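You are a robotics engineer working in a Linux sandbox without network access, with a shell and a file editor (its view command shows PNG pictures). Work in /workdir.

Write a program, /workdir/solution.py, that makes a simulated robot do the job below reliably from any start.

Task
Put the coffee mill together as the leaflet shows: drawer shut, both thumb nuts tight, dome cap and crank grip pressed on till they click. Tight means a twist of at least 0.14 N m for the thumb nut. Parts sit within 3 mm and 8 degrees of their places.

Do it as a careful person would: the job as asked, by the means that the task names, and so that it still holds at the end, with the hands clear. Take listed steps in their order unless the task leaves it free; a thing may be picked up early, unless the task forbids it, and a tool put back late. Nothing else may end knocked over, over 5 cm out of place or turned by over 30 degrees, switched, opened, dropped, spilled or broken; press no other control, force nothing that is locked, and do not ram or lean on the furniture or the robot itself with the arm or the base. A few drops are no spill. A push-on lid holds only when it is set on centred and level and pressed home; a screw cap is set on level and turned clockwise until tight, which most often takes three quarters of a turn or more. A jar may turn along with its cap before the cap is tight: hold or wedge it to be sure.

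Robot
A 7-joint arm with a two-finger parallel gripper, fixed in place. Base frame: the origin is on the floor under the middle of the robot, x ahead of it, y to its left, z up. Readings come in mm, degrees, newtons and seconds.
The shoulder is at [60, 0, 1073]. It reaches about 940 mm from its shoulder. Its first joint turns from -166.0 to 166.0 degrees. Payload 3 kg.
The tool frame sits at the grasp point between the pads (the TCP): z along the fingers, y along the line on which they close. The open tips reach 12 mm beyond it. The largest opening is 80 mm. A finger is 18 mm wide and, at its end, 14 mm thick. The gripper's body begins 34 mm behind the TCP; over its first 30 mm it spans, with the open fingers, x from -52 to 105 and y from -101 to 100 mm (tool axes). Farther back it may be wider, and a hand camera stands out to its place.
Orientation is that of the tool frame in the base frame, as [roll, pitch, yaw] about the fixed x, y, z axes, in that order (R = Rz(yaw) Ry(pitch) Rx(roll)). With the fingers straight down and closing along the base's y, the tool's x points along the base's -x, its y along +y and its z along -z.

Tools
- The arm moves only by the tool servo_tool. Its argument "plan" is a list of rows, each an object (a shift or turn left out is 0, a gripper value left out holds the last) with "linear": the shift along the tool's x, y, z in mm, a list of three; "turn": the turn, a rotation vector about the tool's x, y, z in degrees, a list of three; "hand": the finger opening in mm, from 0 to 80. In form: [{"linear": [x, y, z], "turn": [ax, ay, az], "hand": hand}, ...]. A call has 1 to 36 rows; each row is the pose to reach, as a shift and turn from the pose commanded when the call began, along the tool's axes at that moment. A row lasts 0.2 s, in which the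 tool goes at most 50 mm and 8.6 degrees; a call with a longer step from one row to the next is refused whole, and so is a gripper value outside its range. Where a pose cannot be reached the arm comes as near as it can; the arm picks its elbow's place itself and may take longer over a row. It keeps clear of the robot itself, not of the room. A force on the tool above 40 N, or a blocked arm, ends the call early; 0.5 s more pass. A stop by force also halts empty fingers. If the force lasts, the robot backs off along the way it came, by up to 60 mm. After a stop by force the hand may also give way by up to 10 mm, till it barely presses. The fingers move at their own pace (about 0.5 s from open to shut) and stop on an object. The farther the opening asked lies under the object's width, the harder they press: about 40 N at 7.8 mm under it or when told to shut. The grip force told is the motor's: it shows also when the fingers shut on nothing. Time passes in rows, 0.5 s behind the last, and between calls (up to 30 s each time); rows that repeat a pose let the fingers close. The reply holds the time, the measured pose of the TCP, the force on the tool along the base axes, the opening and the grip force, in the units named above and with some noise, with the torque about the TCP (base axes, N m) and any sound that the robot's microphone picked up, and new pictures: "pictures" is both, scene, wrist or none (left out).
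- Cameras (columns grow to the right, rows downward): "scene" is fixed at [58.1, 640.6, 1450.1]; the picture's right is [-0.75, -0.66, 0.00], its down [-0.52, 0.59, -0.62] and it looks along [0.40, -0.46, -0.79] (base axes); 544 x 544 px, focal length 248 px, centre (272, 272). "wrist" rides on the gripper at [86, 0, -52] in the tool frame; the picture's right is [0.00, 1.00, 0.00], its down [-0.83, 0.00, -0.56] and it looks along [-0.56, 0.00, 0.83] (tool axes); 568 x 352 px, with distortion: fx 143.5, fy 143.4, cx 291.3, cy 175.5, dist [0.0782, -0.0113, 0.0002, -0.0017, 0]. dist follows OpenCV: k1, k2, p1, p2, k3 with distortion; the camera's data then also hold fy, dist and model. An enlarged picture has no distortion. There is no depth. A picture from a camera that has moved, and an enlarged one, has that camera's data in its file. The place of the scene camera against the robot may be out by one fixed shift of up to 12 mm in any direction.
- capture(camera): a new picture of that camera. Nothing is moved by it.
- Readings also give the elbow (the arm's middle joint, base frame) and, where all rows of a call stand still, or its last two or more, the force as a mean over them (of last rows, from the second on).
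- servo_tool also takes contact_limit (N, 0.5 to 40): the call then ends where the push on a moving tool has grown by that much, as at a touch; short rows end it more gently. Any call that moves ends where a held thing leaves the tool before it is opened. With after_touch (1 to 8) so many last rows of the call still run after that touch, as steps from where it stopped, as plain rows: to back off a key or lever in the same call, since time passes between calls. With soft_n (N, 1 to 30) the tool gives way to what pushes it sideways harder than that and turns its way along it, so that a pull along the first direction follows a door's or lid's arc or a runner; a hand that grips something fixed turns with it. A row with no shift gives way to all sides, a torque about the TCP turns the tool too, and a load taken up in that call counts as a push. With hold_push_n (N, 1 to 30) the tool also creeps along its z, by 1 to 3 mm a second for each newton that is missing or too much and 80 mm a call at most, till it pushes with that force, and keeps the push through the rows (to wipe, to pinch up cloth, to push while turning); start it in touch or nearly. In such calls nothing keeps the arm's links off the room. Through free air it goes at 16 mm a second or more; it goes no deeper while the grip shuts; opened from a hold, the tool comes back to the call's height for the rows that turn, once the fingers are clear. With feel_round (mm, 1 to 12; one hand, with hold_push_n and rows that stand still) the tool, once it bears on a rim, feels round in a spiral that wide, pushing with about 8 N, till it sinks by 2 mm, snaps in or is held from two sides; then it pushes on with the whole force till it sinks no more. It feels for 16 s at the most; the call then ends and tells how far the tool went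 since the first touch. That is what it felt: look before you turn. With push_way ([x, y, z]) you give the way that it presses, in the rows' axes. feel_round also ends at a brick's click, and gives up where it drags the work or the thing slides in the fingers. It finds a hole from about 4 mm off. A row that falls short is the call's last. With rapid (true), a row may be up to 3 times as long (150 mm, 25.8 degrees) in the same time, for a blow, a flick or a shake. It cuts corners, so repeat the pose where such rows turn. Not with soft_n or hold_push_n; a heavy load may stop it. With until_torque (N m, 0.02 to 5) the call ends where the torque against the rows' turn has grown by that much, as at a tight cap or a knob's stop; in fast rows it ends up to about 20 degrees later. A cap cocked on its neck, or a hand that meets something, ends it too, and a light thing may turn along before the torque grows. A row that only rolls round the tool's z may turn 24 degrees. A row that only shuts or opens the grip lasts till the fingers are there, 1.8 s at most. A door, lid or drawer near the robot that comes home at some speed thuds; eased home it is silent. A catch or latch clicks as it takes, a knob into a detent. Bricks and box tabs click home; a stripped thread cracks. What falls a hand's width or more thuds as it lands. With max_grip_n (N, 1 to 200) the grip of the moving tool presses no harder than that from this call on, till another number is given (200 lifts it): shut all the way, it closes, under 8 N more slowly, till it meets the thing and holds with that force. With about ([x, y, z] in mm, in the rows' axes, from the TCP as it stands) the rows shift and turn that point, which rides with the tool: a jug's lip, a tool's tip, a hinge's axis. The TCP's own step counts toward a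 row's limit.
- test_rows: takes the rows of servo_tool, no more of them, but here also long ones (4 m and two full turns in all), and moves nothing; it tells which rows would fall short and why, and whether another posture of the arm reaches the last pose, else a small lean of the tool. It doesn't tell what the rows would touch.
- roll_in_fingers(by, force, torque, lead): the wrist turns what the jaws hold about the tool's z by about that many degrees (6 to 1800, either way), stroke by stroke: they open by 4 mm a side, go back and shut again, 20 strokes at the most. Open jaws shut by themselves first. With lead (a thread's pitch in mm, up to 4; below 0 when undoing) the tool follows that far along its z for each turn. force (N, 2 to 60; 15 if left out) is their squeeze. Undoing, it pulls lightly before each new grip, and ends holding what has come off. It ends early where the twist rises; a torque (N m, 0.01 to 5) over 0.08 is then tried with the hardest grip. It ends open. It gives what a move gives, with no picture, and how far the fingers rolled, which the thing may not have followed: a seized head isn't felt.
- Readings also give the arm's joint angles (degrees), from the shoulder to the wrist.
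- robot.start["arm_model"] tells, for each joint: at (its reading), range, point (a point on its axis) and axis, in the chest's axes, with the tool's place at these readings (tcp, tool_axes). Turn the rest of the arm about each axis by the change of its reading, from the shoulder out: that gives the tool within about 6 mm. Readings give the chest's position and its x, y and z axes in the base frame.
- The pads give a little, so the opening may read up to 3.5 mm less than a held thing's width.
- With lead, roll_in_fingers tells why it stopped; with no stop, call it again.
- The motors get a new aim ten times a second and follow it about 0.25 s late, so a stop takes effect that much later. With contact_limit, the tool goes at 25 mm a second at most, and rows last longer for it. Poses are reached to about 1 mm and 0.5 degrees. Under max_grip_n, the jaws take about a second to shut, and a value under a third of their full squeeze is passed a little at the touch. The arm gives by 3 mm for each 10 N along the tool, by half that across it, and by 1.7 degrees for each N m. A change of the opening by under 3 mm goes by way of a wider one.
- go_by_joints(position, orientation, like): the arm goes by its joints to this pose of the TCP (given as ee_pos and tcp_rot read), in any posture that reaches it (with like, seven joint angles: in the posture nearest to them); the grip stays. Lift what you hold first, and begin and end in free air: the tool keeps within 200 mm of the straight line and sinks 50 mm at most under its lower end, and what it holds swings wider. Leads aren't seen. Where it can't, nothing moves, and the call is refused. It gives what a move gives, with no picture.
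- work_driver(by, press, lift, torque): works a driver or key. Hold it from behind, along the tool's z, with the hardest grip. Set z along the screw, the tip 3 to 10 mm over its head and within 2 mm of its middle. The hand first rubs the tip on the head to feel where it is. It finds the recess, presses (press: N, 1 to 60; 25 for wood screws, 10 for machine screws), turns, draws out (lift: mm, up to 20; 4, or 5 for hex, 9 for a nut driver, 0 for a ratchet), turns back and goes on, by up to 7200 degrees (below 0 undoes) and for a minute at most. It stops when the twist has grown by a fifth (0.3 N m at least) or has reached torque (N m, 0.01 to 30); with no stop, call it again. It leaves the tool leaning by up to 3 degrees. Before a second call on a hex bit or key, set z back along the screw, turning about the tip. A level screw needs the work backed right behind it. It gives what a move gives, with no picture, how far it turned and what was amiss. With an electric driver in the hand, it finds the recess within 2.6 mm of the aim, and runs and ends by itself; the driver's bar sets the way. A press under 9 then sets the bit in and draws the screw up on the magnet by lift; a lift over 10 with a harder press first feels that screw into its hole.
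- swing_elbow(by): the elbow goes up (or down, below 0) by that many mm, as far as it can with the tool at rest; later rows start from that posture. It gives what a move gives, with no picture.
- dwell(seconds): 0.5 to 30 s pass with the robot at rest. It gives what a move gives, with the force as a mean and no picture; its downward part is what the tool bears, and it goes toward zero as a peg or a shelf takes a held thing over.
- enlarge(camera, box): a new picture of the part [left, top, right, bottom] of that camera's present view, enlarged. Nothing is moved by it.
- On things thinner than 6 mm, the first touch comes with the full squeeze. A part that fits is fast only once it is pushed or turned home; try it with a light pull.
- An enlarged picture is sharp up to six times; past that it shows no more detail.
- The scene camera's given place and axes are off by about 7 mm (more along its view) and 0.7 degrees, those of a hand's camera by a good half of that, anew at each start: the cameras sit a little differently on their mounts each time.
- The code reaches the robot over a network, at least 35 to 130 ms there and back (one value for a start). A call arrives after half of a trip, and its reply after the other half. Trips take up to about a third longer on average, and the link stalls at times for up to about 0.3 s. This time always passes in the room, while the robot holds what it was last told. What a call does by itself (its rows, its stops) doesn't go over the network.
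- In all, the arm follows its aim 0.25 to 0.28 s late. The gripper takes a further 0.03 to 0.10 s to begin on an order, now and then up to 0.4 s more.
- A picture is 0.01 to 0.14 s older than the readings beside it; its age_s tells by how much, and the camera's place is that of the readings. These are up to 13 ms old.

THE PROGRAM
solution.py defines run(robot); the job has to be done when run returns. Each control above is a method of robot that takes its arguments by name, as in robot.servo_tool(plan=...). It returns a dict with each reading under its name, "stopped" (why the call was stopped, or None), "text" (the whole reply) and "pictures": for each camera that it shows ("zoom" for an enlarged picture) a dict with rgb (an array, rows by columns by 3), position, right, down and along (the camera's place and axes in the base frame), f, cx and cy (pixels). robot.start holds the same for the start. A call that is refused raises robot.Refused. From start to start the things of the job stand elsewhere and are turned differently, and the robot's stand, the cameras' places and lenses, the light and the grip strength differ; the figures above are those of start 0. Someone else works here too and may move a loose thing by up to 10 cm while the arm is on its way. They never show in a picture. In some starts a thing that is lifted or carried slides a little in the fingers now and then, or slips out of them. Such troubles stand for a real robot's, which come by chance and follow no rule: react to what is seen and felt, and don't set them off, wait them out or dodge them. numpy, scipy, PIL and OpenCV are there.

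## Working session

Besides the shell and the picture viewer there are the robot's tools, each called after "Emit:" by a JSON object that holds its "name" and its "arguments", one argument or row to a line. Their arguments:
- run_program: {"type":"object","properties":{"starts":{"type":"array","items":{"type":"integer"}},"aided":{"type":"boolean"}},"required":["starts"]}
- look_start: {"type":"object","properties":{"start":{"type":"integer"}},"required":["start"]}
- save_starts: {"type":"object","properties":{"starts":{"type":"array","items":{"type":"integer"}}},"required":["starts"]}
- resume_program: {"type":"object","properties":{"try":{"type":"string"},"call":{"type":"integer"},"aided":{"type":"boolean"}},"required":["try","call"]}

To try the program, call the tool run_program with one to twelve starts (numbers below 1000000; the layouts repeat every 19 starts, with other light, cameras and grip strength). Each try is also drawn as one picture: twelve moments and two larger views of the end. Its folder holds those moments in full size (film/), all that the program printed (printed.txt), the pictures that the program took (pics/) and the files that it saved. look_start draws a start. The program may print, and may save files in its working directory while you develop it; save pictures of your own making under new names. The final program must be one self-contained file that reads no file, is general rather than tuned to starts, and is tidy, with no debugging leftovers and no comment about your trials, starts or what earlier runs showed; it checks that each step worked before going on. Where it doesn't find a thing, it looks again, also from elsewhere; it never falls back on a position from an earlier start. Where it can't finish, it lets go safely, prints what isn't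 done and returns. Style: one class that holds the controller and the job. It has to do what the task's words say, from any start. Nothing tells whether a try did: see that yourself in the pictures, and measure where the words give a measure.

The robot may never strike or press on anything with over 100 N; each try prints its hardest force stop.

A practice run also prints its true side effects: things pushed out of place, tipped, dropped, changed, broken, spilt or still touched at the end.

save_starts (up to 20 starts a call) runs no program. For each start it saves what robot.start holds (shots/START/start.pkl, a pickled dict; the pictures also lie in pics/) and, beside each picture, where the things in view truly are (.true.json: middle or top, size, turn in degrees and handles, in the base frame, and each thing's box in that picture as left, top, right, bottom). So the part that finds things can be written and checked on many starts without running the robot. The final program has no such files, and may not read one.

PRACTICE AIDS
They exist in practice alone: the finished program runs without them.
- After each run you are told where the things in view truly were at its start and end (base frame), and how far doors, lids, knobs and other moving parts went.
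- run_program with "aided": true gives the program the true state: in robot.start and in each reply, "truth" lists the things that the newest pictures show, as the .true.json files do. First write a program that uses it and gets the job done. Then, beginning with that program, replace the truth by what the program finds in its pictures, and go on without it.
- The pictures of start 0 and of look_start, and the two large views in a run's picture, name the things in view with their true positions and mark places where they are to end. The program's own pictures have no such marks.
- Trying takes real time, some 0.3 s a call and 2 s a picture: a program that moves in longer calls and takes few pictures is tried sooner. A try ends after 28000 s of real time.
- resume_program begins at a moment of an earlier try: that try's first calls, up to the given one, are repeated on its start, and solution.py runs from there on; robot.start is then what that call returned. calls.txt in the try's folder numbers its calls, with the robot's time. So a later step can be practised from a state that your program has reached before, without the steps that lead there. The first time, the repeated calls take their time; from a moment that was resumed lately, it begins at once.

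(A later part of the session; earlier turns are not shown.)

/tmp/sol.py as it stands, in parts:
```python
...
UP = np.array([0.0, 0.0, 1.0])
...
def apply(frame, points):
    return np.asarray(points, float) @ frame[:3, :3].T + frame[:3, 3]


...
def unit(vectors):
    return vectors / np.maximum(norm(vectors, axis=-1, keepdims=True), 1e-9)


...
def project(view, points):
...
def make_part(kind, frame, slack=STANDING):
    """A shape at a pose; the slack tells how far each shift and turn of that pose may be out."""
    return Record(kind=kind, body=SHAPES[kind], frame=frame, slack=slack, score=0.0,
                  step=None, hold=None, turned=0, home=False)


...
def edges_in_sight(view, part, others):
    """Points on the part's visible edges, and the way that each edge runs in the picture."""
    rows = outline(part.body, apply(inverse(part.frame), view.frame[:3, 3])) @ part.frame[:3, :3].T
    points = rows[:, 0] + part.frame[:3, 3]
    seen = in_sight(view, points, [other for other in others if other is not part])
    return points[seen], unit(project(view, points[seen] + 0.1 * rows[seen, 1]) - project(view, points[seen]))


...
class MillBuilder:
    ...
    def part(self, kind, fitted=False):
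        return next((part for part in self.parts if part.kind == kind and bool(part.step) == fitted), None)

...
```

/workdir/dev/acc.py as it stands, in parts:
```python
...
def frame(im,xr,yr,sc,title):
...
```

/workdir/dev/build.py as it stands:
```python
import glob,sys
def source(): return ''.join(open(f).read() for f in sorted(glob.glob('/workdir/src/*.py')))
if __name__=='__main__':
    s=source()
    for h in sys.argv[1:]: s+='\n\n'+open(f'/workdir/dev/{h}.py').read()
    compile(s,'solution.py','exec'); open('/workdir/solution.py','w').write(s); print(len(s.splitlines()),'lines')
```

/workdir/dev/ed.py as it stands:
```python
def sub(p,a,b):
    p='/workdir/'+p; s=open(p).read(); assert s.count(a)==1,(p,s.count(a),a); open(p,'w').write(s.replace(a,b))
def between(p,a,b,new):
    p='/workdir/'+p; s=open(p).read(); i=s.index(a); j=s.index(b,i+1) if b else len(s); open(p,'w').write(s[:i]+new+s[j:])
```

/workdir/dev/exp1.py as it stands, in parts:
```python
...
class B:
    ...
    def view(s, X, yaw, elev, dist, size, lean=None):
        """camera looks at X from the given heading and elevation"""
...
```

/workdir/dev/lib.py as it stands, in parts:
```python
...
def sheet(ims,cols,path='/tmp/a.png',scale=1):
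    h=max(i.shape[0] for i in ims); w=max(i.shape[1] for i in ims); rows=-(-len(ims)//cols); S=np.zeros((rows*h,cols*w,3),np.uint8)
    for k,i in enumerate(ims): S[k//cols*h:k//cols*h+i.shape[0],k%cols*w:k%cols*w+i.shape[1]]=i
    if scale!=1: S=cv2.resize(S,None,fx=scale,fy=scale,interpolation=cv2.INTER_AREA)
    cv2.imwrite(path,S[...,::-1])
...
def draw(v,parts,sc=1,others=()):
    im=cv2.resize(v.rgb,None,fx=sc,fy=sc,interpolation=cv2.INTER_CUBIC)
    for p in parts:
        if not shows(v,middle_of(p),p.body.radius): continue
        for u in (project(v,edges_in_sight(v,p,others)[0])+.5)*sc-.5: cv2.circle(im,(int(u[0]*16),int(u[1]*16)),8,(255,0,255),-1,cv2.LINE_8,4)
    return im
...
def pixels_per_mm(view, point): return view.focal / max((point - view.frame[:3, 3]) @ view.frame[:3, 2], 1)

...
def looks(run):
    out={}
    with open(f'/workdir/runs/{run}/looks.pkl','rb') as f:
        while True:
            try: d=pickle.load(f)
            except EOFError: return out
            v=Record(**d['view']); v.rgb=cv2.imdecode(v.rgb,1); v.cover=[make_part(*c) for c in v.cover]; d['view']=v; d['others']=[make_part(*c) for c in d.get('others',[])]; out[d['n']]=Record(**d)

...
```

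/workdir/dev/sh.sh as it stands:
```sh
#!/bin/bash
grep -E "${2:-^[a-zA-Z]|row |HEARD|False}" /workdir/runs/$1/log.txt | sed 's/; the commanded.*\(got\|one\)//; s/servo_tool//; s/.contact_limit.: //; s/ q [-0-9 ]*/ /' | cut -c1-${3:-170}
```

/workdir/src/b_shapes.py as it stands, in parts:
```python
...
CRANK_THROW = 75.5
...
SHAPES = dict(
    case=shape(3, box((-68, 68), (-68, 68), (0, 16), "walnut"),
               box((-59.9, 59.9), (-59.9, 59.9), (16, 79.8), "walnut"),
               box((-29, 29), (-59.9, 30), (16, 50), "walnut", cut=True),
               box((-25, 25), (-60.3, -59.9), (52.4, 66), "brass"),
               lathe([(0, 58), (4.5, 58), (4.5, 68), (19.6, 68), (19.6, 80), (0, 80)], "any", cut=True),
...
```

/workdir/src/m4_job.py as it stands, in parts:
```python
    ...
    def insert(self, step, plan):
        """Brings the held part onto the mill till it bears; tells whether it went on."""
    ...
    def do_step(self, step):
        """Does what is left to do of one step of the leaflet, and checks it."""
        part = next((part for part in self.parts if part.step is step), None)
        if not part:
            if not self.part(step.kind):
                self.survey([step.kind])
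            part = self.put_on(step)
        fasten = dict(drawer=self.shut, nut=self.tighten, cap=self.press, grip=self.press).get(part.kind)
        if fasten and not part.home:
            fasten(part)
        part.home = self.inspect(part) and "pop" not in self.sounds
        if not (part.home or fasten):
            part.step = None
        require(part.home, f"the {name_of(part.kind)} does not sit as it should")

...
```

```bash
cd /workdir && python3 - <<'E'
import sys; sys.path.insert(0,'/workdir/dev')
from ed import *
sub('src/m4_job.py','if fasten and not part.home:','if fasten and (not part.home or part.kind == "cap"):')
E
python3 dev/build.py h_log h_a
```

```text
1747 lines
```

Emit:
{"name": "run_program", "arguments": {
  "starts": [0,1,2,3,6,7,8,12],
  "aided": true
}}

```text
start 0: the program ran to its end; ended at 963 s after 867 calls; force stops 0; side effects: none; picture: runs/026_start0/film.png
truly, at the start (base frame, mm): coffee mill case middle [591.0, 372.0, 787.0], turned -140.0 degrees; burr ring middle [426.0, 588.0, 759.0], turned 63.0 degrees; mill spindle middle [452.0, 500.0, 807.0], turned -47.0 degrees; bean hopper middle [700.0, 155.0, 769.0], turned 4.0 degrees; spindle sleeve middle [358.0, 673.0, 746.0], turned 65.0 degrees; setting wheel middle [521.0, 474.0, 744.0], turned -46.0 degrees; mill crank middle [546.0, 215.0, 750.0], turned -112.0 degrees; mill drawer middle [228.0, 466.0, 758.0], turned -58.0 degrees; thumb nut middle [392.0, 329.0, 749.0], turned -73.0 degrees; thumb nut middle [455.0, 185.0, 749.0], turned -44.0 degrees; dome cap middle [277.0, 573.0, 748.0], turned 17.0 degrees; crank grip middle [474.0, 653.0, 759.0], turned 35.0 degrees
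truly, at the end (base frame, mm): coffee mill case middle [591.0, 344.0, 787.0], turned -97.0 degrees; mill spindle middle [591.0, 343.0, 861.0], turned -69.0 degrees; bean hopper middle [592.0, 343.0, 849.0], turned 83.0 degrees; spindle sleeve middle [358.0, 673.0, 746.0], turned 65.0 degrees; setting wheel middle [521.0, 474.0, 744.0], turned -46.0 degrees; mill crank middle [546.0, 215.0, 750.0], turned -112.0 degrees; mill drawer middle [564.0, 347.0, 774.0], turned -97.0 degrees; thumb nut middle [565.0, 386.0, 835.0], turned -100.0 degrees; thumb nut middle [631.0, 293.0, 833.0], turned -74.0 degrees; dome cap middle [277.0, 573.0, 748.0], turned 17.0 degrees; crank grip middle [474.0, 653.0, 759.0], turned 35.0 degrees; leaflet middle [785.0, 397.0, 888.0], turned -44.0 degrees; parts block middle [392.0, 519.0, 747.0], turned -47.0 degrees; light switch rocker middle [909.0, 343.0, 1193.0], turned to 7.0 degrees (shut -7.0, open 7.0)
truly, parts that move: light switch rocker turns from -7 (shut) to 7 (open) degrees: 7 at the start, 7 to 7 on the way, 7 at the end
Fitting the thumb nut: the thumb nut is not where it was.
Fitting the thumb nut: the thumb nut is not where it was.
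Fitting the thumb nut: the thumb nut is not where it was.
Fitting the thumb nut: the thumb nut is not where it was.
Fitting the thumb nut: the thumb nut is not where it was.
Fitting the thumb nut: the thumb nut is not where it was.
Fitting the thumb nut: the thumb nut is not where it was.
Stopped: 7 attempts failed. Not done: thumb nut, sleeve, setting wheel, crank, dome cap, crank grip, drawer.

start 1: the program ran to its end; ended at 1414 s after 1050 calls; force stops 0; side effects: none; picture: runs/026_start1/film.png
truly, at the start (base frame, mm): coffee mill case middle [540.0, 352.0, 787.0], turned -39.0 degrees; burr ring middle [322.0, 628.0, 750.0], turned -69.0 degrees; mill spindle middle [515.0, 523.0, 807.0], turned -39.0 degrees; bean hopper middle [638.0, 194.0, 769.0], turned 125.0 degrees; spindle sleeve middle [369.0, 210.0, 746.0], turned 156.0 degrees; setting wheel middle [440.0, 543.0, 758.0], turned -60.0 degrees; mill crank middle [436.0, 197.0, 750.0], turned -120.0 degrees; mill drawer middle [226.0, 360.0, 758.0], turned 37.0 degrees; thumb nut middle [360.0, 286.0, 749.0], turned 33.0 degrees; thumb nut middle [372.0, 433.0, 749.0], turned -163.0 degrees; dome cap middle [424.0, 279.0, 748.0], turned 30.0 degrees; crank grip middle [312.0, 375.0, 759.0], turned 22.0 degrees; leaflet middle [748.0, 359.0, 888.0], turned -45.0 degrees
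truly, at the end (base frame, mm): coffee mill case middle [518.0, 353.0, 787.0], turned -92.0 degrees; burr ring middle [518.0, 353.0, 818.0], turned -100.0 degrees; mill spindle middle [519.0, 352.0, 861.0], turned -52.0 degrees; bean hopper middle [518.0, 352.0, 849.0], turned -92.0 degrees; setting wheel middle [519.0, 351.0, 895.0], turned -74.0 degrees; mill crank middle [518.0, 313.0, 907.0], turned -91.0 degrees; mill drawer middle [491.0, 354.0, 774.0], turned -92.0 degrees; thumb nut middle [474.0, 400.0, 833.0], turned 8.0 degrees; thumb nut middle [563.0, 305.0, 833.0], turned 119.0 degrees; dome cap middle [519.0, 351.0, 924.0], turned -1.0 degrees; crank grip middle [518.0, 275.0, 920.0], turned -9.0 degrees; parts block middle [453.0, 534.0, 747.0], turned -39.0 degrees; leaflet middle [748.0, 359.0, 888.0], turned -45.0 degrees
truly, parts that move: light switch rocker turns from -7 (shut) to 7 (open) degrees: 7 at the start, 7 to 7 on the way, 7 at the end
Fitting the hopper: no free way leads there.
The coffee mill is put together.

start 2: the program ran to its end; ended at 1080 s after 1027 calls; force stops 0; side effects: none; picture: runs/026_start2/film.png
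truly, at the start (base frame, mm): coffee mill case middle [616.0, 277.0, 787.0], turned -45.0 degrees; burr ring middle [336.0, 501.0, 750.0], turned 106.0 degrees; mill spindle middle [529.0, 399.0, 807.0], turned -47.0 degrees; bean hopper middle [669.0, 9.0, 769.0], turned -2.0 degrees; spindle sleeve middle [377.0, 318.0, 746.0], turned -50.0 degrees; setting wheel middle [312.0, 412.0, 744.0], turned -175.0 degrees; mill crank middle [477.0, 218.0, 750.0], turned 134.0 degrees; mill drawer middle [288.0, 301.0, 758.0], turned -160.0 degrees; thumb nut middle [538.0, 79.0, 749.0], turned 131.0 degrees; thumb nut middle [505.0, 134.0, 749.0], turned -139.0 degrees; dome cap middle [380.0, 238.0, 748.0], turned 36.0 degrees; crank grip middle [404.0, 162.0, 759.0], turned 102.0 degrees; parts block middle [469.0, 419.0, 747.0], turned -47.0 degrees
truly, at the end (base frame, mm): coffee mill case middle [657.0, 198.0, 787.0], turned -106.0 degrees; mill spindle middle [657.0, 197.0, 861.0], turned -63.0 degrees; bean hopper middle [657.0, 197.0, 849.0], turned -105.0 degrees; setting wheel middle [312.0, 412.0, 744.0], turned -175.0 degrees; mill crank middle [477.0, 218.0, 750.0], turned 134.0 degrees; mill drawer middle [631.0, 205.0, 774.0], turned -105.0 degrees; thumb nut middle [629.0, 234.0, 835.0], turned -169.0 degrees; thumb nut middle [689.0, 141.0, 833.0], turned -163.0 degrees; crank grip middle [404.0, 162.0, 759.0], turned 102.0 degrees; leaflet middle [817.0, 296.0, 888.0], turned -44.0 degrees; parts block middle [469.0, 419.0, 747.0], turned -47.0 degrees; light switch rocker middle [944.0, 237.0, 1193.0], turned to 7.0 degrees (shut -7.0, open 7.0)
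truly, parts that move: light switch rocker turns from -7 (shut) to 7 (open) degrees: 7 at the start, 7 to 7 on the way, 7 at the end
Fitting the drawer: the drawer is not where it was.
Fitting the hopper: no free way leads there.
Fitting the thumb nut: the thumb nut is not where it was.
Fitting the thumb nut: the thumb nut is not where it was.
Fitting the thumb nut: the thumb nut is not where it was.
Fitting the thumb nut: the thumb nut is not where it was.
Fitting the thumb nut: the thumb nut is not where it was.
Fitting the thumb nut: the thumb nut is not where it was.
Fitting the thumb nut: the thumb nut is not where it was.
Stopped: 7 attempts failed. Not done: thumb nut, sleeve, setting wheel, crank, dome cap, crank grip, drawer.

start 3: the program ran to its end; ended at 1283 s after 1156 calls; force stops 0; side effects: none; picture: runs/026_start3/film.png
truly, at the start (base frame, mm): coffee mill case middle [712.0, 430.0, 787.0], turned 110.0 degrees; burr ring middle [543.0, 332.0, 750.0], turned -82.0 degrees; mill spindle middle [616.0, 538.0, 807.0], turned -51.0 degrees; bean hopper middle [839.0, 244.0, 769.0], turned -139.0 degrees; spindle sleeve middle [678.0, 620.0, 746.0], turned 82.0 degrees; setting wheel middle [433.0, 652.0, 744.0], turned -170.0 degrees; mill crank middle [673.0, 250.0, 750.0], turned 27.0 degrees; mill drawer middle [450.0, 398.0, 758.0], turned -82.0 degrees; thumb nut middle [745.0, 207.0, 749.0], turned 55.0 degrees; thumb nut middle [591.0, 369.0, 749.0], turned 131.0 degrees; dome cap middle [563.0, 515.0, 762.0], turned 75.0 degrees; crank grip middle [435.0, 509.0, 759.0], turned -127.0 degrees
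truly, at the end (base frame, mm): coffee mill case middle [649.0, 402.0, 787.0], turned -102.0 degrees; burr ring middle [649.0, 402.0, 818.0], turned -94.0 degrees; mill spindle middle [649.0, 402.0, 861.0], turned -76.0 degrees; bean hopper middle [649.0, 401.0, 849.0], turned -102.0 degrees; spindle sleeve middle [678.0, 620.0, 746.0], turned 82.0 degrees; setting wheel middle [433.0, 652.0, 744.0], turned -170.0 degrees; mill crank middle [673.0, 250.0, 750.0], turned 27.0 degrees; mill drawer middle [622.0, 408.0, 774.0], turned -102.0 degrees; thumb nut middle [685.0, 348.0, 833.0], turned 36.0 degrees; thumb nut middle [613.0, 456.0, 833.0], turned 11.0 degrees; dome cap middle [563.0, 515.0, 762.0], turned 75.0 degrees; crank grip middle [435.0, 509.0, 759.0], turned -127.0 degrees; parts block middle [558.0, 561.0, 747.0], turned -51.0 degrees; leaflet middle [918.0, 474.0, 888.0], turned -44.0 degrees
truly, parts that move: light switch rocker turns from -7 (shut) to 7 (open) degrees: 7 at the start, 7 to 7 on the way, 7 at the end
Fitting the drawer: the thumb nut is not where it was.
Fitting the thumb nut: the mill is not where it was.
Fitting the thumb nut: the case is not to be seen.
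Fitting the thumb nut: the case is not to be seen.
Fitting the thumb nut: the case is not to be seen.
Fitting the thumb nut: the case is not to be seen.
Fitting the thumb nut: the case is not to be seen.
Fitting the thumb nut: the case is not to be seen.
Stopped: 7 attempts failed. Not done: thumb nut, sleeve, setting wheel, crank, dome cap, crank grip, drawer.

start 6: the program ran to its end; ended at 816 s after 753 calls; force stops 0; side effects: none; picture: runs/026_start6/film.png
truly, at the start (base frame, mm): coffee mill case middle [657.0, 332.0, 787.0], turned 144.0 degrees; burr ring middle [366.0, 522.0, 750.0], turned -99.0 degrees; mill spindle middle [648.0, 515.0, 807.0], turned -37.0 degrees; bean hopper middle [852.0, 121.0, 769.0], turned 96.0 degrees; spindle sleeve middle [411.0, 411.0, 746.0], turned -164.0 degrees; setting wheel middle [617.0, 655.0, 744.0], turned 100.0 degrees; mill crank middle [659.0, 145.0, 750.0], turned -92.0 degrees; mill drawer middle [460.0, 310.0, 758.0], turned 39.0 degrees; thumb nut middle [777.0, 23.0, 749.0], turned -30.0 degrees; thumb nut middle [577.0, 230.0, 749.0], turned 67.0 degrees; dome cap middle [507.0, 557.0, 762.0], turned 68.0 degrees; crank grip middle [470.0, 698.0, 759.0], turned 42.0 degrees
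truly, at the end (base frame, mm): coffee mill case middle [658.0, 293.0, 787.0], turned -86.0 degrees; mill spindle middle [658.0, 292.0, 861.0], turned -47.0 degrees; bean hopper middle [659.0, 293.0, 849.0], turned 94.0 degrees; spindle sleeve middle [411.0, 411.0, 746.0], turned -164.0 degrees; setting wheel middle [617.0, 655.0, 744.0], turned 100.0 degrees; mill crank middle [659.0, 145.0, 750.0], turned -92.0 degrees; mill drawer middle [631.0, 292.0, 774.0], turned -86.0 degrees; thumb nut middle [855.0, 256.0, 750.0], turned -16.0 degrees; thumb nut middle [577.0, 230.0, 749.0], turned 67.0 degrees; dome cap middle [507.0, 557.0, 762.0], turned 68.0 degrees; crank grip middle [470.0, 698.0, 759.0], turned 42.0 degrees; leaflet middle [878.0, 346.0, 888.0], turned -42.0 degrees; parts block middle [586.0, 524.0, 747.0], turned -37.0 degrees; light switch rocker middle [1015.0, 308.0, 1193.0], turned to 7.0 degrees (shut -7.0, open 7.0)
truly, parts that move: light switch rocker turns from -7 (shut) to 7 (open) degrees: 7 at the start, 7 to 7 on the way, 7 at the end
Fitting the burr ring: the burr ring is not where it was.
Fitting the thumb nut: the thumb nut is not where it was.
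Fitting the thumb nut: the thumb nut is not where it was.
Fitting the thumb nut: the thumb nut is not where it was.
Fitting the thumb nut: the thumb nut is not where it was.
Fitting the thumb nut: the thumb nut is not where it was.
Fitting the thumb nut: the thumb nut is not where it was.
Fitting the thumb nut: the thumb nut is not where it was.
Stopped: 7 attempts failed. Not done: thumb nut, sleeve, setting wheel, crank, dome cap, crank grip, drawer.

start 7: the program ran to its end; ended at 295 s after 267 calls; force stops 0; side effects: none; picture: runs/026_start7/film.png
truly, at the start (base frame, mm): coffee mill case middle [215.0, 618.0, 787.0], turned -117.0 degrees; burr ring middle [-222.0, 638.0, 750.0], turned 91.0 degrees; mill spindle middle [58.0, 675.0, 807.0], turned -2.0 degrees; bean hopper middle [400.0, 579.0, 769.0], turned 99.0 degrees; spindle sleeve middle [-99.0, 762.0, 746.0], turned 138.0 degrees; setting wheel middle [102.0, 403.0, 744.0], turned -138.0 degrees; mill crank middle [227.0, 435.0, 750.0], turned 145.0 degrees; mill drawer middle [42.0, 505.0, 758.0], turned -159.0 degrees; thumb nut middle [380.0, 402.0, 749.0], turned 145.0 degrees; thumb nut middle [385.0, 688.0, 749.0], turned -43.0 degrees; dome cap middle [-8.0, 717.0, 748.0], turned -107.0 degrees; crank grip middle [-89.0, 538.0, 759.0], turned -133.0 degrees
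truly, at the end (base frame, mm): coffee mill case middle [215.0, 618.0, 787.0], turned -117.0 degrees; burr ring middle [-222.0, 638.0, 750.0], turned 91.0 degrees; mill spindle middle [58.0, 675.0, 807.0], turned -2.0 degrees; bean hopper middle [400.0, 579.0, 769.0], turned 99.0 degrees; spindle sleeve middle [-99.0, 762.0, 746.0], turned 138.0 degrees; setting wheel middle [102.0, 403.0, 744.0], turned -138.0 degrees; mill crank middle [227.0, 435.0, 750.0], turned 145.0 degrees; mill drawer middle [42.0, 505.0, 758.0], turned -159.0 degrees; thumb nut middle [380.0, 402.0, 749.0], turned 145.0 degrees; thumb nut middle [385.0, 688.0, 749.0], turned -43.0 degrees; dome cap middle [-8.0, 717.0, 748.0], turned -107.0 degrees; crank grip middle [-89.0, 538.0, 759.0], turned -133.0 degrees; parts block middle [2.0, 647.0, 747.0], turned -2.0 degrees; leaflet middle [275.0, 782.0, 888.0], turned 0.0 degrees
truly, parts that move: light switch rocker turns from -7 (shut) to 7 (open) degrees: 7 at the start, 7 to 7 on the way, 7 at the end
Stopped: the case is not to be found. Not done: drawer, burr ring, spindle, hopper, thumb nut, sleeve, setting wheel, crank, dome cap, crank grip.

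start 8: the program ran to its end; ended at 2005 s after 1677 calls; force stops 0; side effects: none; picture: runs/026_start8/film.png
truly, at the start (base frame, mm): coffee mill case middle [446.0, 292.0, 787.0], turned 129.0 degrees; burr ring middle [340.0, 665.0, 750.0], turned -85.0 degrees; mill spindle middle [478.0, 552.0, 807.0], turned -44.0 degrees; bean hopper middle [632.0, 180.0, 769.0], turned -22.0 degrees; spindle sleeve middle [237.0, 502.0, 746.0], turned -74.0 degrees; setting wheel middle [140.0, 594.0, 744.0], turned 68.0 degrees; mill crank middle [583.0, 344.0, 750.0], turned -53.0 degrees; mill drawer middle [275.0, 385.0, 758.0], turned 49.0 degrees; thumb nut middle [501.0, 136.0, 749.0], turned -126.0 degrees; thumb nut middle [408.0, 153.0, 749.0], turned 93.0 degrees; dome cap middle [497.0, 592.0, 748.0], turned 160.0 degrees; crank grip middle [308.0, 459.0, 759.0], turned -122.0 degrees; leaflet middle [712.0, 394.0, 888.0], turned -45.0 degrees
truly, at the end (base frame, mm): coffee mill case middle [392.0, 272.0, 787.0], turned -150.0 degrees; burr ring middle [391.0, 272.0, 818.0], turned -115.0 degrees; mill spindle middle [391.0, 271.0, 861.0], turned -61.0 degrees; bean hopper middle [391.0, 271.0, 849.0], turned 30.0 degrees; setting wheel middle [390.0, 271.0, 895.0], turned 23.0 degrees; mill crank middle [355.0, 257.0, 907.0], turned -159.0 degrees; mill drawer middle [379.0, 296.0, 774.0], turned -151.0 degrees; thumb nut middle [375.0, 209.0, 833.0], turned -146.0 degrees; thumb nut middle [409.0, 334.0, 833.0], turned 139.0 degrees; dome cap middle [552.0, 587.0, 748.0], turned 148.0 degrees; crank grip middle [308.0, 459.0, 759.0], turned -122.0 degrees; leaflet middle [712.0, 394.0, 888.0], turned -45.0 degrees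; parts block middle [392.0, 575.0, 747.0], turned -41.0 degrees; light switch rocker middle [838.0, 343.0, 1193.0], turned to 7.0 degrees (shut -7.0, open 7.0)
truly, parts that move: light switch rocker turns from -7 (shut) to 7 (open) degrees: 7 at the start, 7 to 7 on the way, 7 at the end
Fitting the setting wheel: something is in the hand's way.
Fitting the dome cap: the fingers missed the dome cap.
Fitting the dome cap: the hand cannot get at the dome cap.
Fitting the dome cap: the hand cannot get at the dome cap.
Fitting the dome cap: the hand cannot get at the dome cap.
Fitting the dome cap: the hand cannot get at the dome cap.
Fitting the dome cap: the hand cannot get at the dome cap.
Fitting the dome cap: the hand cannot get at the dome cap.
Stopped: 7 attempts failed. Not done: dome cap, crank grip, drawer.

start 12: the program ran to its end; ended at 1391 s after 1034 calls; force stops 0; side effects: none; picture: runs/026_start12/film.png
truly, at the start (base frame, mm): coffee mill case middle [548.0, 345.0, 787.0], turned 130.0 degrees; burr ring middle [221.0, 370.0, 750.0], turned 81.0 degrees; mill spindle middle [441.0, 472.0, 807.0], turned -57.0 degrees; bean hopper middle [667.0, 225.0, 769.0], turned -123.0 degrees; mill crank middle [559.0, 151.0, 750.0], turned -76.0 degrees; mill drawer middle [403.0, 243.0, 758.0], turned 140.0 degrees; thumb nut middle [357.0, 337.0, 749.0], turned -133.0 degrees; thumb nut middle [580.0, 47.0, 749.0], turned -36.0 degrees; dome cap middle [307.0, 419.0, 748.0], turned -60.0 degrees
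truly, at the end (base frame, mm): coffee mill case middle [464.0, 284.0, 787.0], turned 137.0 degrees; burr ring middle [465.0, 284.0, 818.0], turned 53.0 degrees; mill spindle middle [464.0, 285.0, 861.0], turned -72.0 degrees; bean hopper middle [464.0, 285.0, 849.0], turned -43.0 degrees; setting wheel middle [463.0, 286.0, 895.0], turned -155.0 degrees; mill crank middle [436.0, 312.0, 906.0], turned 136.0 degrees; mill drawer middle [483.0, 304.0, 774.0], turned 137.0 degrees; thumb nut middle [529.0, 287.0, 833.0], turned -17.0 degrees; thumb nut middle [399.0, 282.0, 833.0], turned -29.0 degrees; dome cap middle [463.0, 286.0, 925.0], turned -88.0 degrees; crank grip middle [408.0, 339.0, 919.0], turned 55.0 degrees; leaflet middle [703.0, 403.0, 888.0], turned -44.0 degrees; parts block middle [386.0, 502.0, 747.0], turned -57.0 degrees; light switch rocker middle [838.0, 343.0, 1193.0], turned to 7.0 degrees (shut -7.0, open 7.0)
truly, parts that move: light switch rocker turns from -7 (shut) to 7 (open) degrees: 7 at the start, 7 to 7 on the way, 7 at the end
Fitting the sleeve: the sleeve is not where it was.
Fitting the crank grip: no free way leads there.
The coffee mill is put together.
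```

```bash
cd /workdir; for s in 0 2; do echo == $s; dev/sh.sh 026_start$s "." 150 | grep -m1 -B26 "TROUBLE.*nut" | grep -v "^  [0-9]* [23]  "; done
```

```text
== 0
  418  2  594.10 [390.3, 329.8, 758.7] F [0.1, 0.5, -0.1] M 0.01 o 34.60 
  419  3  595.50 [390.3, 329.8, 758.6] F [-0.3, -0.8, -0.4] M 0.00 o 20.10 
  420  7  597.50 [390.6, 329.5, 783.3] F [0.3, 0.3, 0.1] M 0.01 o 20.10 
hyp 0.33 0.81 [-1.83  0.01  0.35] [-0.14 -0.81 -0.  ]
   hold 421 nut 0.81 [-1.97  0.14  0.34] [-0.1  -0.81 -0.  ] true-est [ 1.87 -0.58  0.24] tilt 0 0.81
  422  5  599.40 [389.4, 328.0, 893.9] F [-0.7, 0.5, -0.4] M -0.01 o 20.10 
  423  7  601.40 [553.1, 393.1, 891.2] F [-0.2, -0.1, 0.1] M -0.02 o 20.10 
   track 424 hopper 1 True 0.77 [0.07 0.12 0.11] [-0.   -0.    0.04]
hyp 0.78 0.79 [ 0.02 -0.   -0.05] [-0.01 -0.06  0.  ]
   hold 425 nut 0.78 [-0.04  0.02 -0.02] [-0.03  0.   -0.  ] true-est [ 1.42 -0.54  0.04] tilt 1 0.13
  426  13 {8} 605.20 [551.2, 394.1, 858.8] F [-0.1, 0.2, -0.4] M 0.03 o 19.60 
hyp 0.76 0.75 [-0.03 -0.    0.04] [ 0.04 -0.   -0.  ]
   hold 427 nut 0.76 [ 0.02 -0.03  0.01] [ 0.03 -0.    0.  ] true-est [ 2.08 -0.68  0.54] tilt 1 0.15
   track 428 hopper 1 True 0.76 [-0.15 -0.13  0.19] [-0.  -0.  -0.1]
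   track 429 stud 1 True 0.46 [1.46 0.57 0.  ] [0. 0. 0.]
  430  2  606.90 [552.6, 395.2, 855.5] F [-0.4, -0.1, 0.1] M -0.03 o 19.60 
  431  11 {5} 608.40 [552.4, 394.9, 852.1] F [-0.8, 0.4, 1.0] M 0.00 o 19.60 row 4: TOUCH 
  432  9 {5} 609.60 [552.9, 395.2, 852.1] F [-0.2, 0.2, 0.4] M 0.00 o 19.60 row 3: TOUCH 
short nut 9.36 [1.46 0.57 0.  ]
  433  3  611.00 [553.1, 395.3, 852.2] F [-0.3, 0.1, 0.3] M 0.02 o 28.50 
  434  7  613.00 [551.7, 394.8, 902.0] F [-0.7, -0.4, 0.0] M -0.01 o 28.50 
  435  3  614.20 [551.7, 394.9, 901.9] F [0.4, 0.7, -0.1] M -0.07 o 29.70 
  436  2  615.20 [551.7, 394.8, 909.8] F [0.4, 0.4, 0.0] M -0.02 o 29.70 
  437  23  620.40 [552.2, 393.9, 910.0] F [0.7, 0.2, 0.3] M -0.02 o 29.70 
  438  2  621.50 [551.5, 392.4, 879.3] F [0.1, 0.6, 0.3] M -0.01 o 29.70 
   track 439 nut 1 False 0.20 [0. 0. 0.] [0. 0. 0.]
TROUBLE 439 nut RuntimeError('the thumb nut is not where it was') require < sight < tighten
== 2
   hold 571 nut 0.61 [ 0.05 -0.01  0.02] [ 0.01 -0.    0.  ] true-est [-1.07 -0.64 -0.16] tilt 0 0.20
  572  13 {8} 732.80 [624.8, 254.2, 858.3] F [0.5, 0.7, -0.5] M 0.02 o 20.10 
hyp 0.65 0.66 [-0.73  0.    0.5 ] [-0.03 -0.94 -0.  ]
   hold 573 nut 0.65 [0.04 0.   0.02] [-0.01 -0.    0.  ] true-est [-0.56 -0.5   0.37] tilt 0 0.19
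   track 574 hopper 1 True 0.74 [ 0.09 -0.12  0.21] [-0.    0.   -0.08]
   track 575 stud 1 True 0.27 [ 0.08 -2.15 -0.  ] [ 0.  0. -0.]
  576  2  734.50 [625.4, 252.8, 856.0] F [0.3, -0.1, -0.6] M 0.01 o 20.10 
  577  12 {5} 735.90 [625.2, 253.1, 853.0] F [0.0, -0.4, 0.6] M -0.02 o 20.10 row 5: TOUCH 
  578  10 {5} 737.30 [625.1, 252.6, 853.0] F [0.2, 0.3, 0.5] M 0.00 o 20.10 row 3: TOUCH 
short nut 10.32 [ 0.08 -2.15  0.  ]
  579  3  738.50 [625.4, 252.0, 858.5] F [-0.8, -0.4, -0.2] M -0.01 o 20.10 
hyp 0.64 0.65 [-0.5  -0.    0.33] [ 0.   -0.84 -0.  ]
   hold 580 nut 0.64 [ 0.03 -0.01  0.01] [ 0. -0. -0.] true-est [-0.25 -1.18 -0.6 ] tilt 0 0.33
   track 581 hopper 1 True 0.74 [ 0.06 -0.09  0.22] [-0.  0. -0.]
   track 582 stud 1 True 0.47 [ 0.09 -1.01  0.  ] [ 0. -0. -0.]
  583  2  740.10 [625.6, 253.2, 856.0] F [0.3, 0.8, 0.5] M -0.01 o 20.10 
  584  11 {5} 741.50 [625.3, 253.5, 852.7] F [0.0, 0.2, 0.4] M 0.01 o 20.10 row 4: TOUCH 
  585  9 {5} 742.70 [625.3, 253.5, 852.7] F [-0.1, -0.3, 0.1] M -0.04 o 20.10 row 3: TOUCH 
short nut 9.62 [ 0.09 -1.01  0.  ]
  586  3  743.90 [625.0, 253.0, 852.5] F [1.0, -0.3, 0.1] M 0.00 o 28.90 
  587  7  745.90 [625.8, 253.9, 902.6] F [0.8, 0.2, -0.4] M -0.02 o 28.90 
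  588  3  747.10 [625.7, 254.0, 902.5] F [0.2, -0.8, -0.4] M 0.02 o 28.90 
  589  2  748.10 [625.7, 253.9, 910.2] F [-0.2, -0.4, -0.5] M 0.00 o 28.90 
  590  16  751.90 [626.1, 252.9, 910.7] F [-0.1, 0.3, 0.8] M -0.01 o 28.90 
  591  2  752.90 [626.1, 253.3, 879.9] F [0.1, 0.2, -0.9] M -0.01 o 28.90 
   track 592 nut 1 False 0.16 [0. 0. 0.] [0. 0. 0.]
TROUBLE 592 nut RuntimeError('the thumb nut is not where it was') require < sight < tighten
```

```bash
cd /workdir && export OMP_NUM_THREADS=1 OPENBLAS_NUM_THREADS=1; cat > dev/st.py <<'E'
import sys,glob,re,collections
run=sys.argv[1]; what=sys.argv[2:]
D=collections.defaultdict(list)
num=lambda l:[float(x) for x in re.findall(r'-?\d+\.?\d*(?:e[-+]\d+)?',l)]
f=lambda x:f'{x:.1f}'.replace('-0.0','0').replace('0.0','0') if abs(x)<.05 else f'{x:.1f}'
for d in sorted(glob.glob(f'/workdir/runs/{run}_start*'),key=lambda d:int(d.split('start')[1])):
    s=d.split('start')[1]
    for l in open(d+'/log.txt'):
        w=l.split(); n=num(l)
        if not w: continue
        if w[0]=='short': D['short',w[1]].append(f'{s}:{f(n[0])}'+(f'({f((n[1]**2+n[2]**2)**.5)})' if n[1] else ''))
        if w[0]=='inspect': D['inspect',w[1]].append(f'{s}:{n[0]:.2f}'.replace(':0.',':.')+f'/{f((n[1]**2+n[2]**2)**.5)}/{f(n[3])}/{sum(x*x for x in n[4:7])**.5:.0f}')
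        if w[0]=='shut': D['short','shut'].append(f'{s}:{f(n[0])}')
for k,v in D.items():
    if k[0] in what: print(*k,*v)
E
python3 dev/st.py 026 short inspect; cat > /tmp/t.py <<'E'
import sys; sys.path.insert(0,'/workdir/dev')
from lib import *
ims=[]
for r,ns in (('026_start0',(417,421,429)),('026_start2',(574,575,582))):
  L=looks(r)
  for n in ns:
    d=L[n]; ims.append(draw(d.view,[make_part(d.kind,d.after)],1,d.others)[::-1,::-1])
sheet(ims,3,scale=.85)
E
python3 /tmp/t.py
```

```text
short drawer 0:-1.5 1:13.4 1:19.3 1:45.0 1:69.0 1:-2.0 2:-2.2 3:-2.0 6:-2.2 8:-2.4 12:-2.6
short shut 0:0 1:4.1 2:0.4 3:0.7 6:-0.3 8:-1.1 12:0.2
inspect drawer 0:.53/0.7/0.1/0 1:.57/0.5/0.1/0 1:.52/1.4/0/0 2:.52/0.4/0/0 3:.56/0.6/0.1/0 6:.54/0.8/0.1/0 8:.59/0.9/0.1/0 12:.54/0.7/0.1/0 12:.51/1.5/0.1/0
short ring 0:0.1 1:0.4 2:0.4 3:0.1 6:0.3 8:0.1 12:11.1 12:0.4
inspect ring 0:.85/0.3/0.4/0 1:.88/0.6/-0.1/0 2:.79/0.4/0.9/0 3:.88/0.8/0.2/0 6:.89/0.4/0.1/0 8:.88/0.8/0.5/0 12:.84/0.8/0.1/0
short spindle 0:0.7 1:0.8 2:0.6 3:0.7 6:1.2 8:0.4 12:0.7
inspect spindle 0:.57/0.8/1.3/1 1:.63/1.3/0.3/1 2:.55/0.2/0.1/0 3:.61/0.6/0.8/0 6:.50/1.1/1.3/1 8:.53/1.2/1.6/1 12:.53/0.3/1.1/0
short hopper 0:-0.2 1:0.3 2:0.4 3:-0.1 6:-0.2 8:0.8 12:0
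inspect hopper 0:.73/0.8/0.1/0 1:.75/0.3/0.1/0 2:.72/0.2/0.5/0 3:.76/0.5/-0.3/0 6:.71/0.7/0.6/0 8:.76/0.3/-0.2/0 12:.73/0.4/-0.2/0
short nut 0:6.5(0.6) 0:9.4(1.6) 1:8.5 1:6.4 2:6.5(0.7) 2:10.3(2.2) 2:9.6(1.0) 3:6.2(1.5) 3:10.2(0.8) 3:6.2(0.9) 6:9.6(1.8) 8:5.6(0.1) 8:6.2(0.9) 12:5.8(0.2) 12:9.3(1.7)
inspect nut 0:.78/1.0/0/0 1:.76/0.7/0.1/0 1:.74/0.9/0/1 2:.70/1.0/0.7/1 3:.71/0.3/-0.5/0 8:.74/1.0/-0.1/0 8:.16/0/-2.0/0 8:.73/0.4/-1.6/1 12:.69/1.1/-0.1/0 12:.69/1.1/0/0
short sleeve 1:-0.1(0.8) 8:-0.1(1.5) 12:43.8(1.2) 12:43.6(1.3) 12:45.7(3.8) 12:0(0.4)
inspect sleeve 1:.85/0.5/0.1/0 8:.86/0.5/-0.3/0 12:.86/0.1/0.2/0
short wheel 1:0.4(1.7) 8:33.8(2.3) 8:0.2(0.6) 12:32.4(1.6) 12:31.8(1.4) 12:33.0(2.5) 12:0.4(0.1)
inspect wheel 1:.74/0.5/1.3/0 8:.78/0.3/0.7/0 12:.73/0.3/0.8/0
short crank 1:24.8(4.0) 1:0.2 8:0.4(1.5) 12:-0.1(1.6)
inspect crank 1:.60/0.3/-0.4/1 8:.24/0/0.5/0 8:.23/0/0/0 8:.30/0.6/-0.9/2 12:.53/0.4/0.7/0
short cap 1:6.9(1.2) 1:7.9(2.6) 1:7.7(2.6) 1:2.7(1.1) 12:2.6(0.7)
inspect cap 1:.72/0.2/1.9/0 1:.67/1.0/0.3/0 12:.70/0.1/2.3/0 12:.64/1.3/1.9/1
short grip 1:-1.4(1.1) 12:-1.2(1.2)
inspect grip 1:.65/1.1/-1.5/1 12:.60/0.8/-1.8/0
```

View /tmp/a.png

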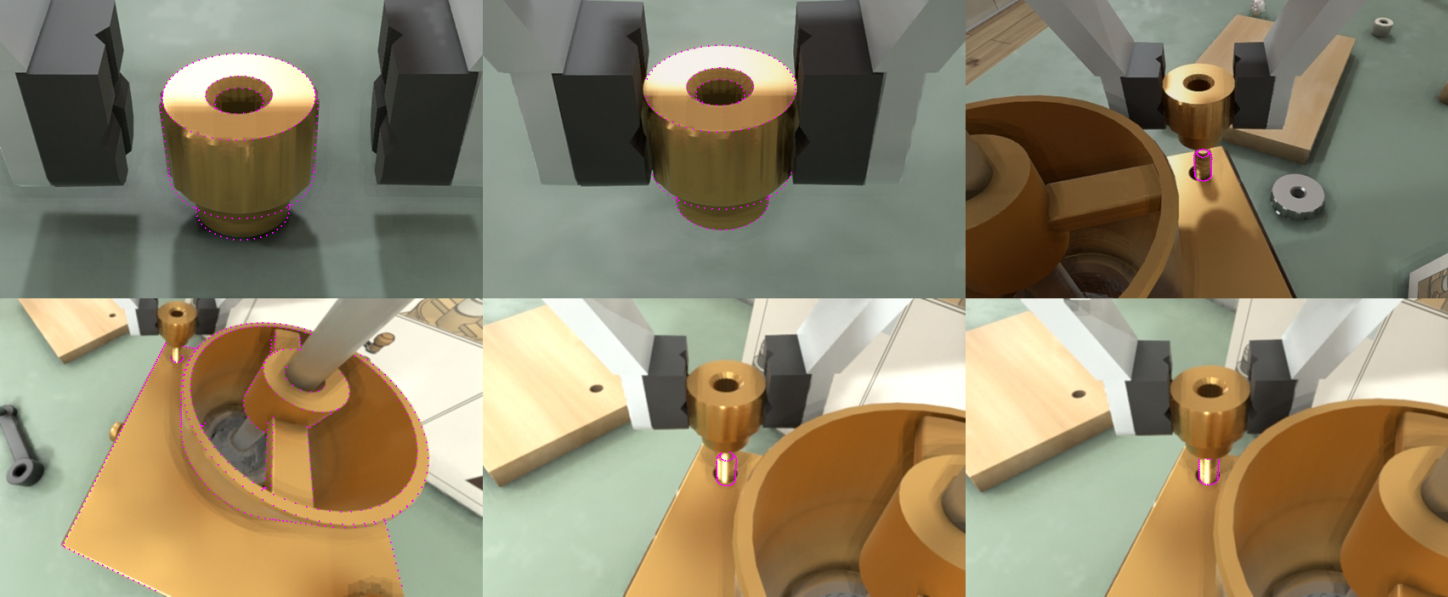

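```bash
cd /workdir && export OMP_NUM_THREADS=1 OPENBLAS_NUM_THREADS=1; cat > /tmp/t.py <<'E'
import sys; sys.path.insert(0,'/workdir/dev')
from lib import *
import collections
D=collections.defaultdict(list); ims=collections.defaultdict(list)
for r in ['022_start9']+[f'026_start{s}' for s in (0,1,2,3,6,8,12)]:
  for n,d in looks(r).items():
    if d.tag=='track' and d.slack==(1,1,.05,.1,.1,3):
        tip=np.array([CRANK_THROW*(d.kind=='crank'),0,SHAPES[d.kind].high[2]]); o=apply(d.after,tip)-apply(d.before,tip); w=unit((apply(d.before,tip)-d.view.frame[:3,3])*(1,1,0))
        D[d.kind].append(f"{r.split('start')[1]}:{o@w:.1f},{o@np.cross(UP,w):.1f}({d.score:.2f})")
        u=project(d.view,apply(d.after,tip-4*UP)); k=90/(12*pixels_per_mm(d.view,apply(d.after,tip))); M=np.array([[k,0,90-k*u[0]],[0,k,90-k*u[1]]]); im=cv2.warpAffine(d.view.rgb,M,(180,180),flags=cv2.INTER_CUBIC)
        for q in project(d.view,edges_in_sight(d.view,make_part(d.kind,d.after),d.others)[0])*k+M[:,2]:
            if 0<=q.min() and q.max()<179: im[int(q[1]+.5),int(q[0]+.5)]=(255,0,255)
        ims[d.kind].append(im[::-1,::-1])
for k,v in D.items(): print(k,*v)
sheet(ims['stud'][::2][:8]+ims['spindle'][::2][:13]+ims['crank'],8)
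E
python3 /tmp/t.py
```

```text
stud 9:-0.5,1.1(0.38) 0:-0.6,-0.1(0.45) 0:-1.1,-1.1(0.46) 1:0.0,0.0(0.18) 1:0.0,0.0(0.00) 2:-0.5,0.5(0.41) 2:-2.2,-0.0(0.27) 2:-1.0,-0.1(0.47) 3:-1.5,0.0(0.30) 3:-0.6,0.5(0.43) 3:-0.6,0.6(0.44) 6:-1.7,-0.7(0.38) 8:-0.1,-0.1(0.64) 8:-0.9,-0.1(0.62) 12:0.2,0.0(0.59) 12:-1.5,-0.7(0.34)
spindle 9:0.8,-0.3(0.58) 9:1.8,0.0(0.37) 9:1.0,0.6(0.44) 9:0.7,-0.1(0.29) 1:0.8,0.2(0.34) 1:1.7,-0.0(0.42) 1:3.8,-1.1(0.33) 1:0.0,0.0(0.25) 1:0.9,-0.8(0.48) 1:2.6,-0.4(0.47) 1:1.3,-0.5(0.36) 1:2.2,-0.6(0.44) 8:1.5,-0.4(0.38) 8:-2.2,-0.4(0.51) 8:0.5,-0.4(0.65) 8:1.5,0.1(0.52) 12:1.2,-0.1(0.39) 12:1.3,-0.3(0.41) 12:2.5,-0.4(0.41) 12:1.0,-0.3(0.40) 12:1.6,-0.3(0.45) 12:1.4,-0.3(0.45) 12:1.1,-0.3(0.46) 12:1.3,-0.3(0.43) 12:1.5,0.4(0.48) 12:0.7,-0.1(0.28)
crank 9:-3.0,-0.5(0.48) 1:1.2,-0.2(0.46) 12:0.8,-0.0(0.53)
```

View /tmp/a.png

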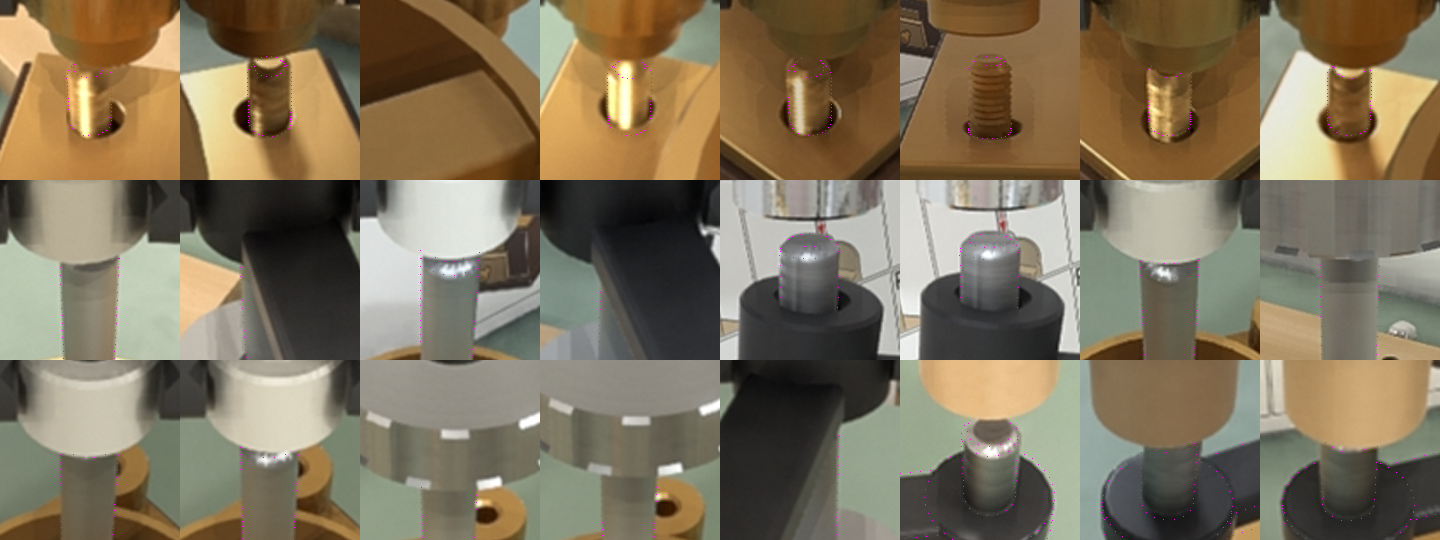

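```bash
cd /workdir && echo "== 1 drawer"; dev/sh.sh 026_start1 "." 130 | grep -m1 -B62 "^shut" | grep -E "TOUCH|short|shut|track|hold" | cut -c1-110; echo == troubles; grep -h TROUBLE runs/026_start{1,12,8}/log.txt | grep -v "get at"; grep -h "TROUBLE.*free" runs/026_start2/log.txt; echo == 3; dev/sh.sh 026_start3 "track|TROUBLE|stroke|STOCK" 130 | grep -m1 -B5 -A4 "TROUBLE.*mill"; echo == 7; dev/sh.sh 026_start7 "STOCK" 250
```

```text
== 1 drawer
  108  23 {3} 144.50 [430.4, 350.4, 793.4] F [0.7, 1.7, -0.7] M 0.19 o 55.90 row 8: TOUCH 
  109  19 {3} 145.60 [430.4, 350.4, 793.2] F [0.5, 3.2, -0.4] M 0.25 o 55.90 row 2: TOUCH 
short drawer 13.42 [0. 0. 0.]
   hold 111 drawer 0.62 [-0.    0.   -0.01] [-0.02 -0.   -0.07] true-est [-0.33 -0.48 -0.61] tilt 0 0.16
   track 112 case 1 True 0.55 [-0.85 -0.19  0.  ] [-0.    0.    0.27]
  114  36 {3} 152.60 [374.9, 348.2, 792.8] F [-0.9, 1.2, -0.4] M 0.06 o 55.90 row 4: TOUCH 
  115  36 {3} 155.10 [382.4, 348.8, 792.5] F [0.5, 0.9, -0.1] M 0.16 o 55.90 row 10: TOUCH 
  116  36 {3} 159.00 [394.4, 349.0, 793.0] F [-1.8, 2.0, -0.4] M 0.12 o 55.90 row 16: TOUCH 
  117  36 {3} 162.10 [403.3, 348.9, 792.6] F [0.5, 2.0, 0.3] M 0.15 o 55.90 row 13: TOUCH 
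  118  36 {3} 164.20 [408.3, 349.1, 792.4] F [-0.3, 2.5, 0.1] M 0.17 o 55.90 row 7: TOUCH 
  119  36 {3} 168.50 [422.7, 349.2, 792.8] F [0.3, 2.2, -0.5] M 0.26 o 55.90 row 19: TOUCH 
  120  27 {3} 170.10 [423.9, 349.9, 792.5] F [-0.5, 3.1, -0.3] M 0.23 o 55.90 row 5: TOUCH 
short drawer 19.33 [0. 0. 0.]
   hold 122 drawer 0.61 [0.02 0.1  0.01] [-0.07  0.02 -0.08] true-est [-0.62 -0.26 -0.1 ] tilt 0 0.34
   track 123 case 1 True 0.56 [-0.47 -0.1   0.01] [-0.    0.    0.34]
  125  36 {3} 177.20 [377.0, 347.7, 794.3] F [1.4, 1.5, -0.9] M 0.13 o 55.90 row 5: TOUCH 
  126  36 {3} 179.20 [381.2, 347.8, 793.9] F [0.1, 1.6, 0.0] M 0.15 o 55.90 row 7: TOUCH 
  127  36 {3} 181.60 [386.4, 347.7, 794.2] F [0.5, 1.5, -0.9] M 0.22 o 55.90 row 9: TOUCH 
  128  36 {3} 183.60 [390.1, 347.7, 794.4] F [-0.4, -0.7, 0.0] M 0.02 o 55.90 row 7: TOUCH 
  129  36 {3} 185.90 [395.1, 347.8, 794.2] F [-0.9, 0.1, -1.0] M 0.04 o 55.90 row 9: TOUCH 
  130  36 {3} 187.60 [397.6, 348.2, 794.0] F [0.8, 2.2, -0.7] M 0.21 o 55.90 row 5: TOUCH 
short drawer 44.97 [ 0.   -0.03  1.3 ]
   hold 132 drawer 0.56 [ 0.02 -0.03  0.04] [-0.02  0.01  0.02] true-est [-0.61 -0.06 -1.09] tilt 1 0.09
   track 133 case 1 True 0.56 [ 1.44 -0.69  0.01] [-0.    0.   -0.35]
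  135  36 {3} 192.70 [374.7, 347.1, 792.0] F [-0.4, 0.8, 1.0] M 0.09 o 55.90 row 3: TOUCH 
  136  36 {3} 193.90 [374.8, 347.3, 792.0] F [-0.9, -0.1, 0.0] M 0.03 o 55.90 row 3: TOUCH 
short drawer 69.00 [-0.    0.03 -1.3 ]
   hold 138 drawer 0.65 [-0.44  0.04 -0.56] [-0.07 -0.3   0.01] true-est [-0.3   0.09 -0.3 ] tilt 1 0.38
   track 141 case 1 True 0.66 [-3.16  1.79  0.05] [0.   0.   0.93]
   hold 142 drawer 0.64 [-0.02 -0.01 -0.02] [ 0.05 -0.   -0.08] true-est [-0.32 -0.49 -0.33] tilt 0 0.22
   hold 144 drawer 0.62 [0.02 0.07 0.  ] [-0.06  0.   -0.02] true-est [-0.07 -0.23 -0.38] tilt 0 0.16
   track 145 case 1 True 0.54 [ 2.53 -1.49  0.01] [-0.    0.   -0.41]
short drawer -2.02 [0. 0. 0.]
  157  36 {3} 240.90 [442.6, 349.1, 792.6] F [-1.0, 0.3, 0.2] M -0.01 o 28.00 row 36: TOUCH 
  158  9 {3} 242.10 [442.6, 349.1, 792.5] F [-0.7, -0.3, -0.3] M 0.05 o 28.00 row 3: TOUCH 
shut 4.08
== troubles
TROUBLE 233 hopper RuntimeError('no free way leads there') route < travel < insert < put_on
TROUBLE 647 sleeve RuntimeError('the sleeve is not where it was') require < sight < grip < pick_up < put_on
TROUBLE 887 grip RuntimeError('no free way leads there') route < travel < grip < pick_up < put_on
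TROUBLE 1096 wheel RuntimeError("something is in the hand's way") creep < grip < pick_up < put_on
TROUBLE 1250 cap RuntimeError('the fingers missed the dome cap') grip < pick_up < put_on
TROUBLE 263 hopper RuntimeError('no free way leads there') route < travel < insert < put_on
== 3
   track 739 nut 1 True 0.56 [-0.17  1.06  0.01] [ 0.   -0.   -0.02]
stroke -0.35 64.79 1 0.02 28.50
   track 748 nut 1 True 0.57 [-0.04  1.25  0.01] [ 0.   -0.   -0.01]
stroke -0.53 2.29 2 -0.04 27.60
   track 761 hopper 1 False 0.10 [0. 0. 0.] [0. 0. 0.]
TROUBLE 761 nut RuntimeError('the mill is not where it was') require < sight_mill < inspect
   track 827 hopper 47 False 0.14 [0. 0. 0.] [0. 0. 0.]
   track 892 hopper 47 False 0.15 [0. 0. 0.] [0. 0. 0.]
   track 957 hopper 47 False 0.16 [0. 0. 0.] [0. 0. 0.]
   track 1022 hopper 46 False 0.15 [0. 0. 0.] [0. 0. 0.]
== 7
STOCK 64 hop 0.32 blo 0.28 spi 0.32/t23 whe 0.42/t40 sle 0.28/t98 MISSING case drawer crank grip ring nut nut cap
STOCK 131 hop 0.30 spi 0.29/t16 whe 0.34 rin 0.27/t90 nut 0.26 MISSING case block drawer crank grip nut sleeve cap
STOCK 196 hop 0.28 spi 0.27/t92 whe 0.55/t90 rin 0.29/t90 nut 0.36/t89 nut 0.35/t19 sle 0.34/t31 cap 0.50/t87 MISSING case block drawer crank grip
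STOCK 264 rin 0.33/t99 nut 0.30/t7 MISSING case hopper block drawer crank spindle grip wheel nut sleeve cap
```

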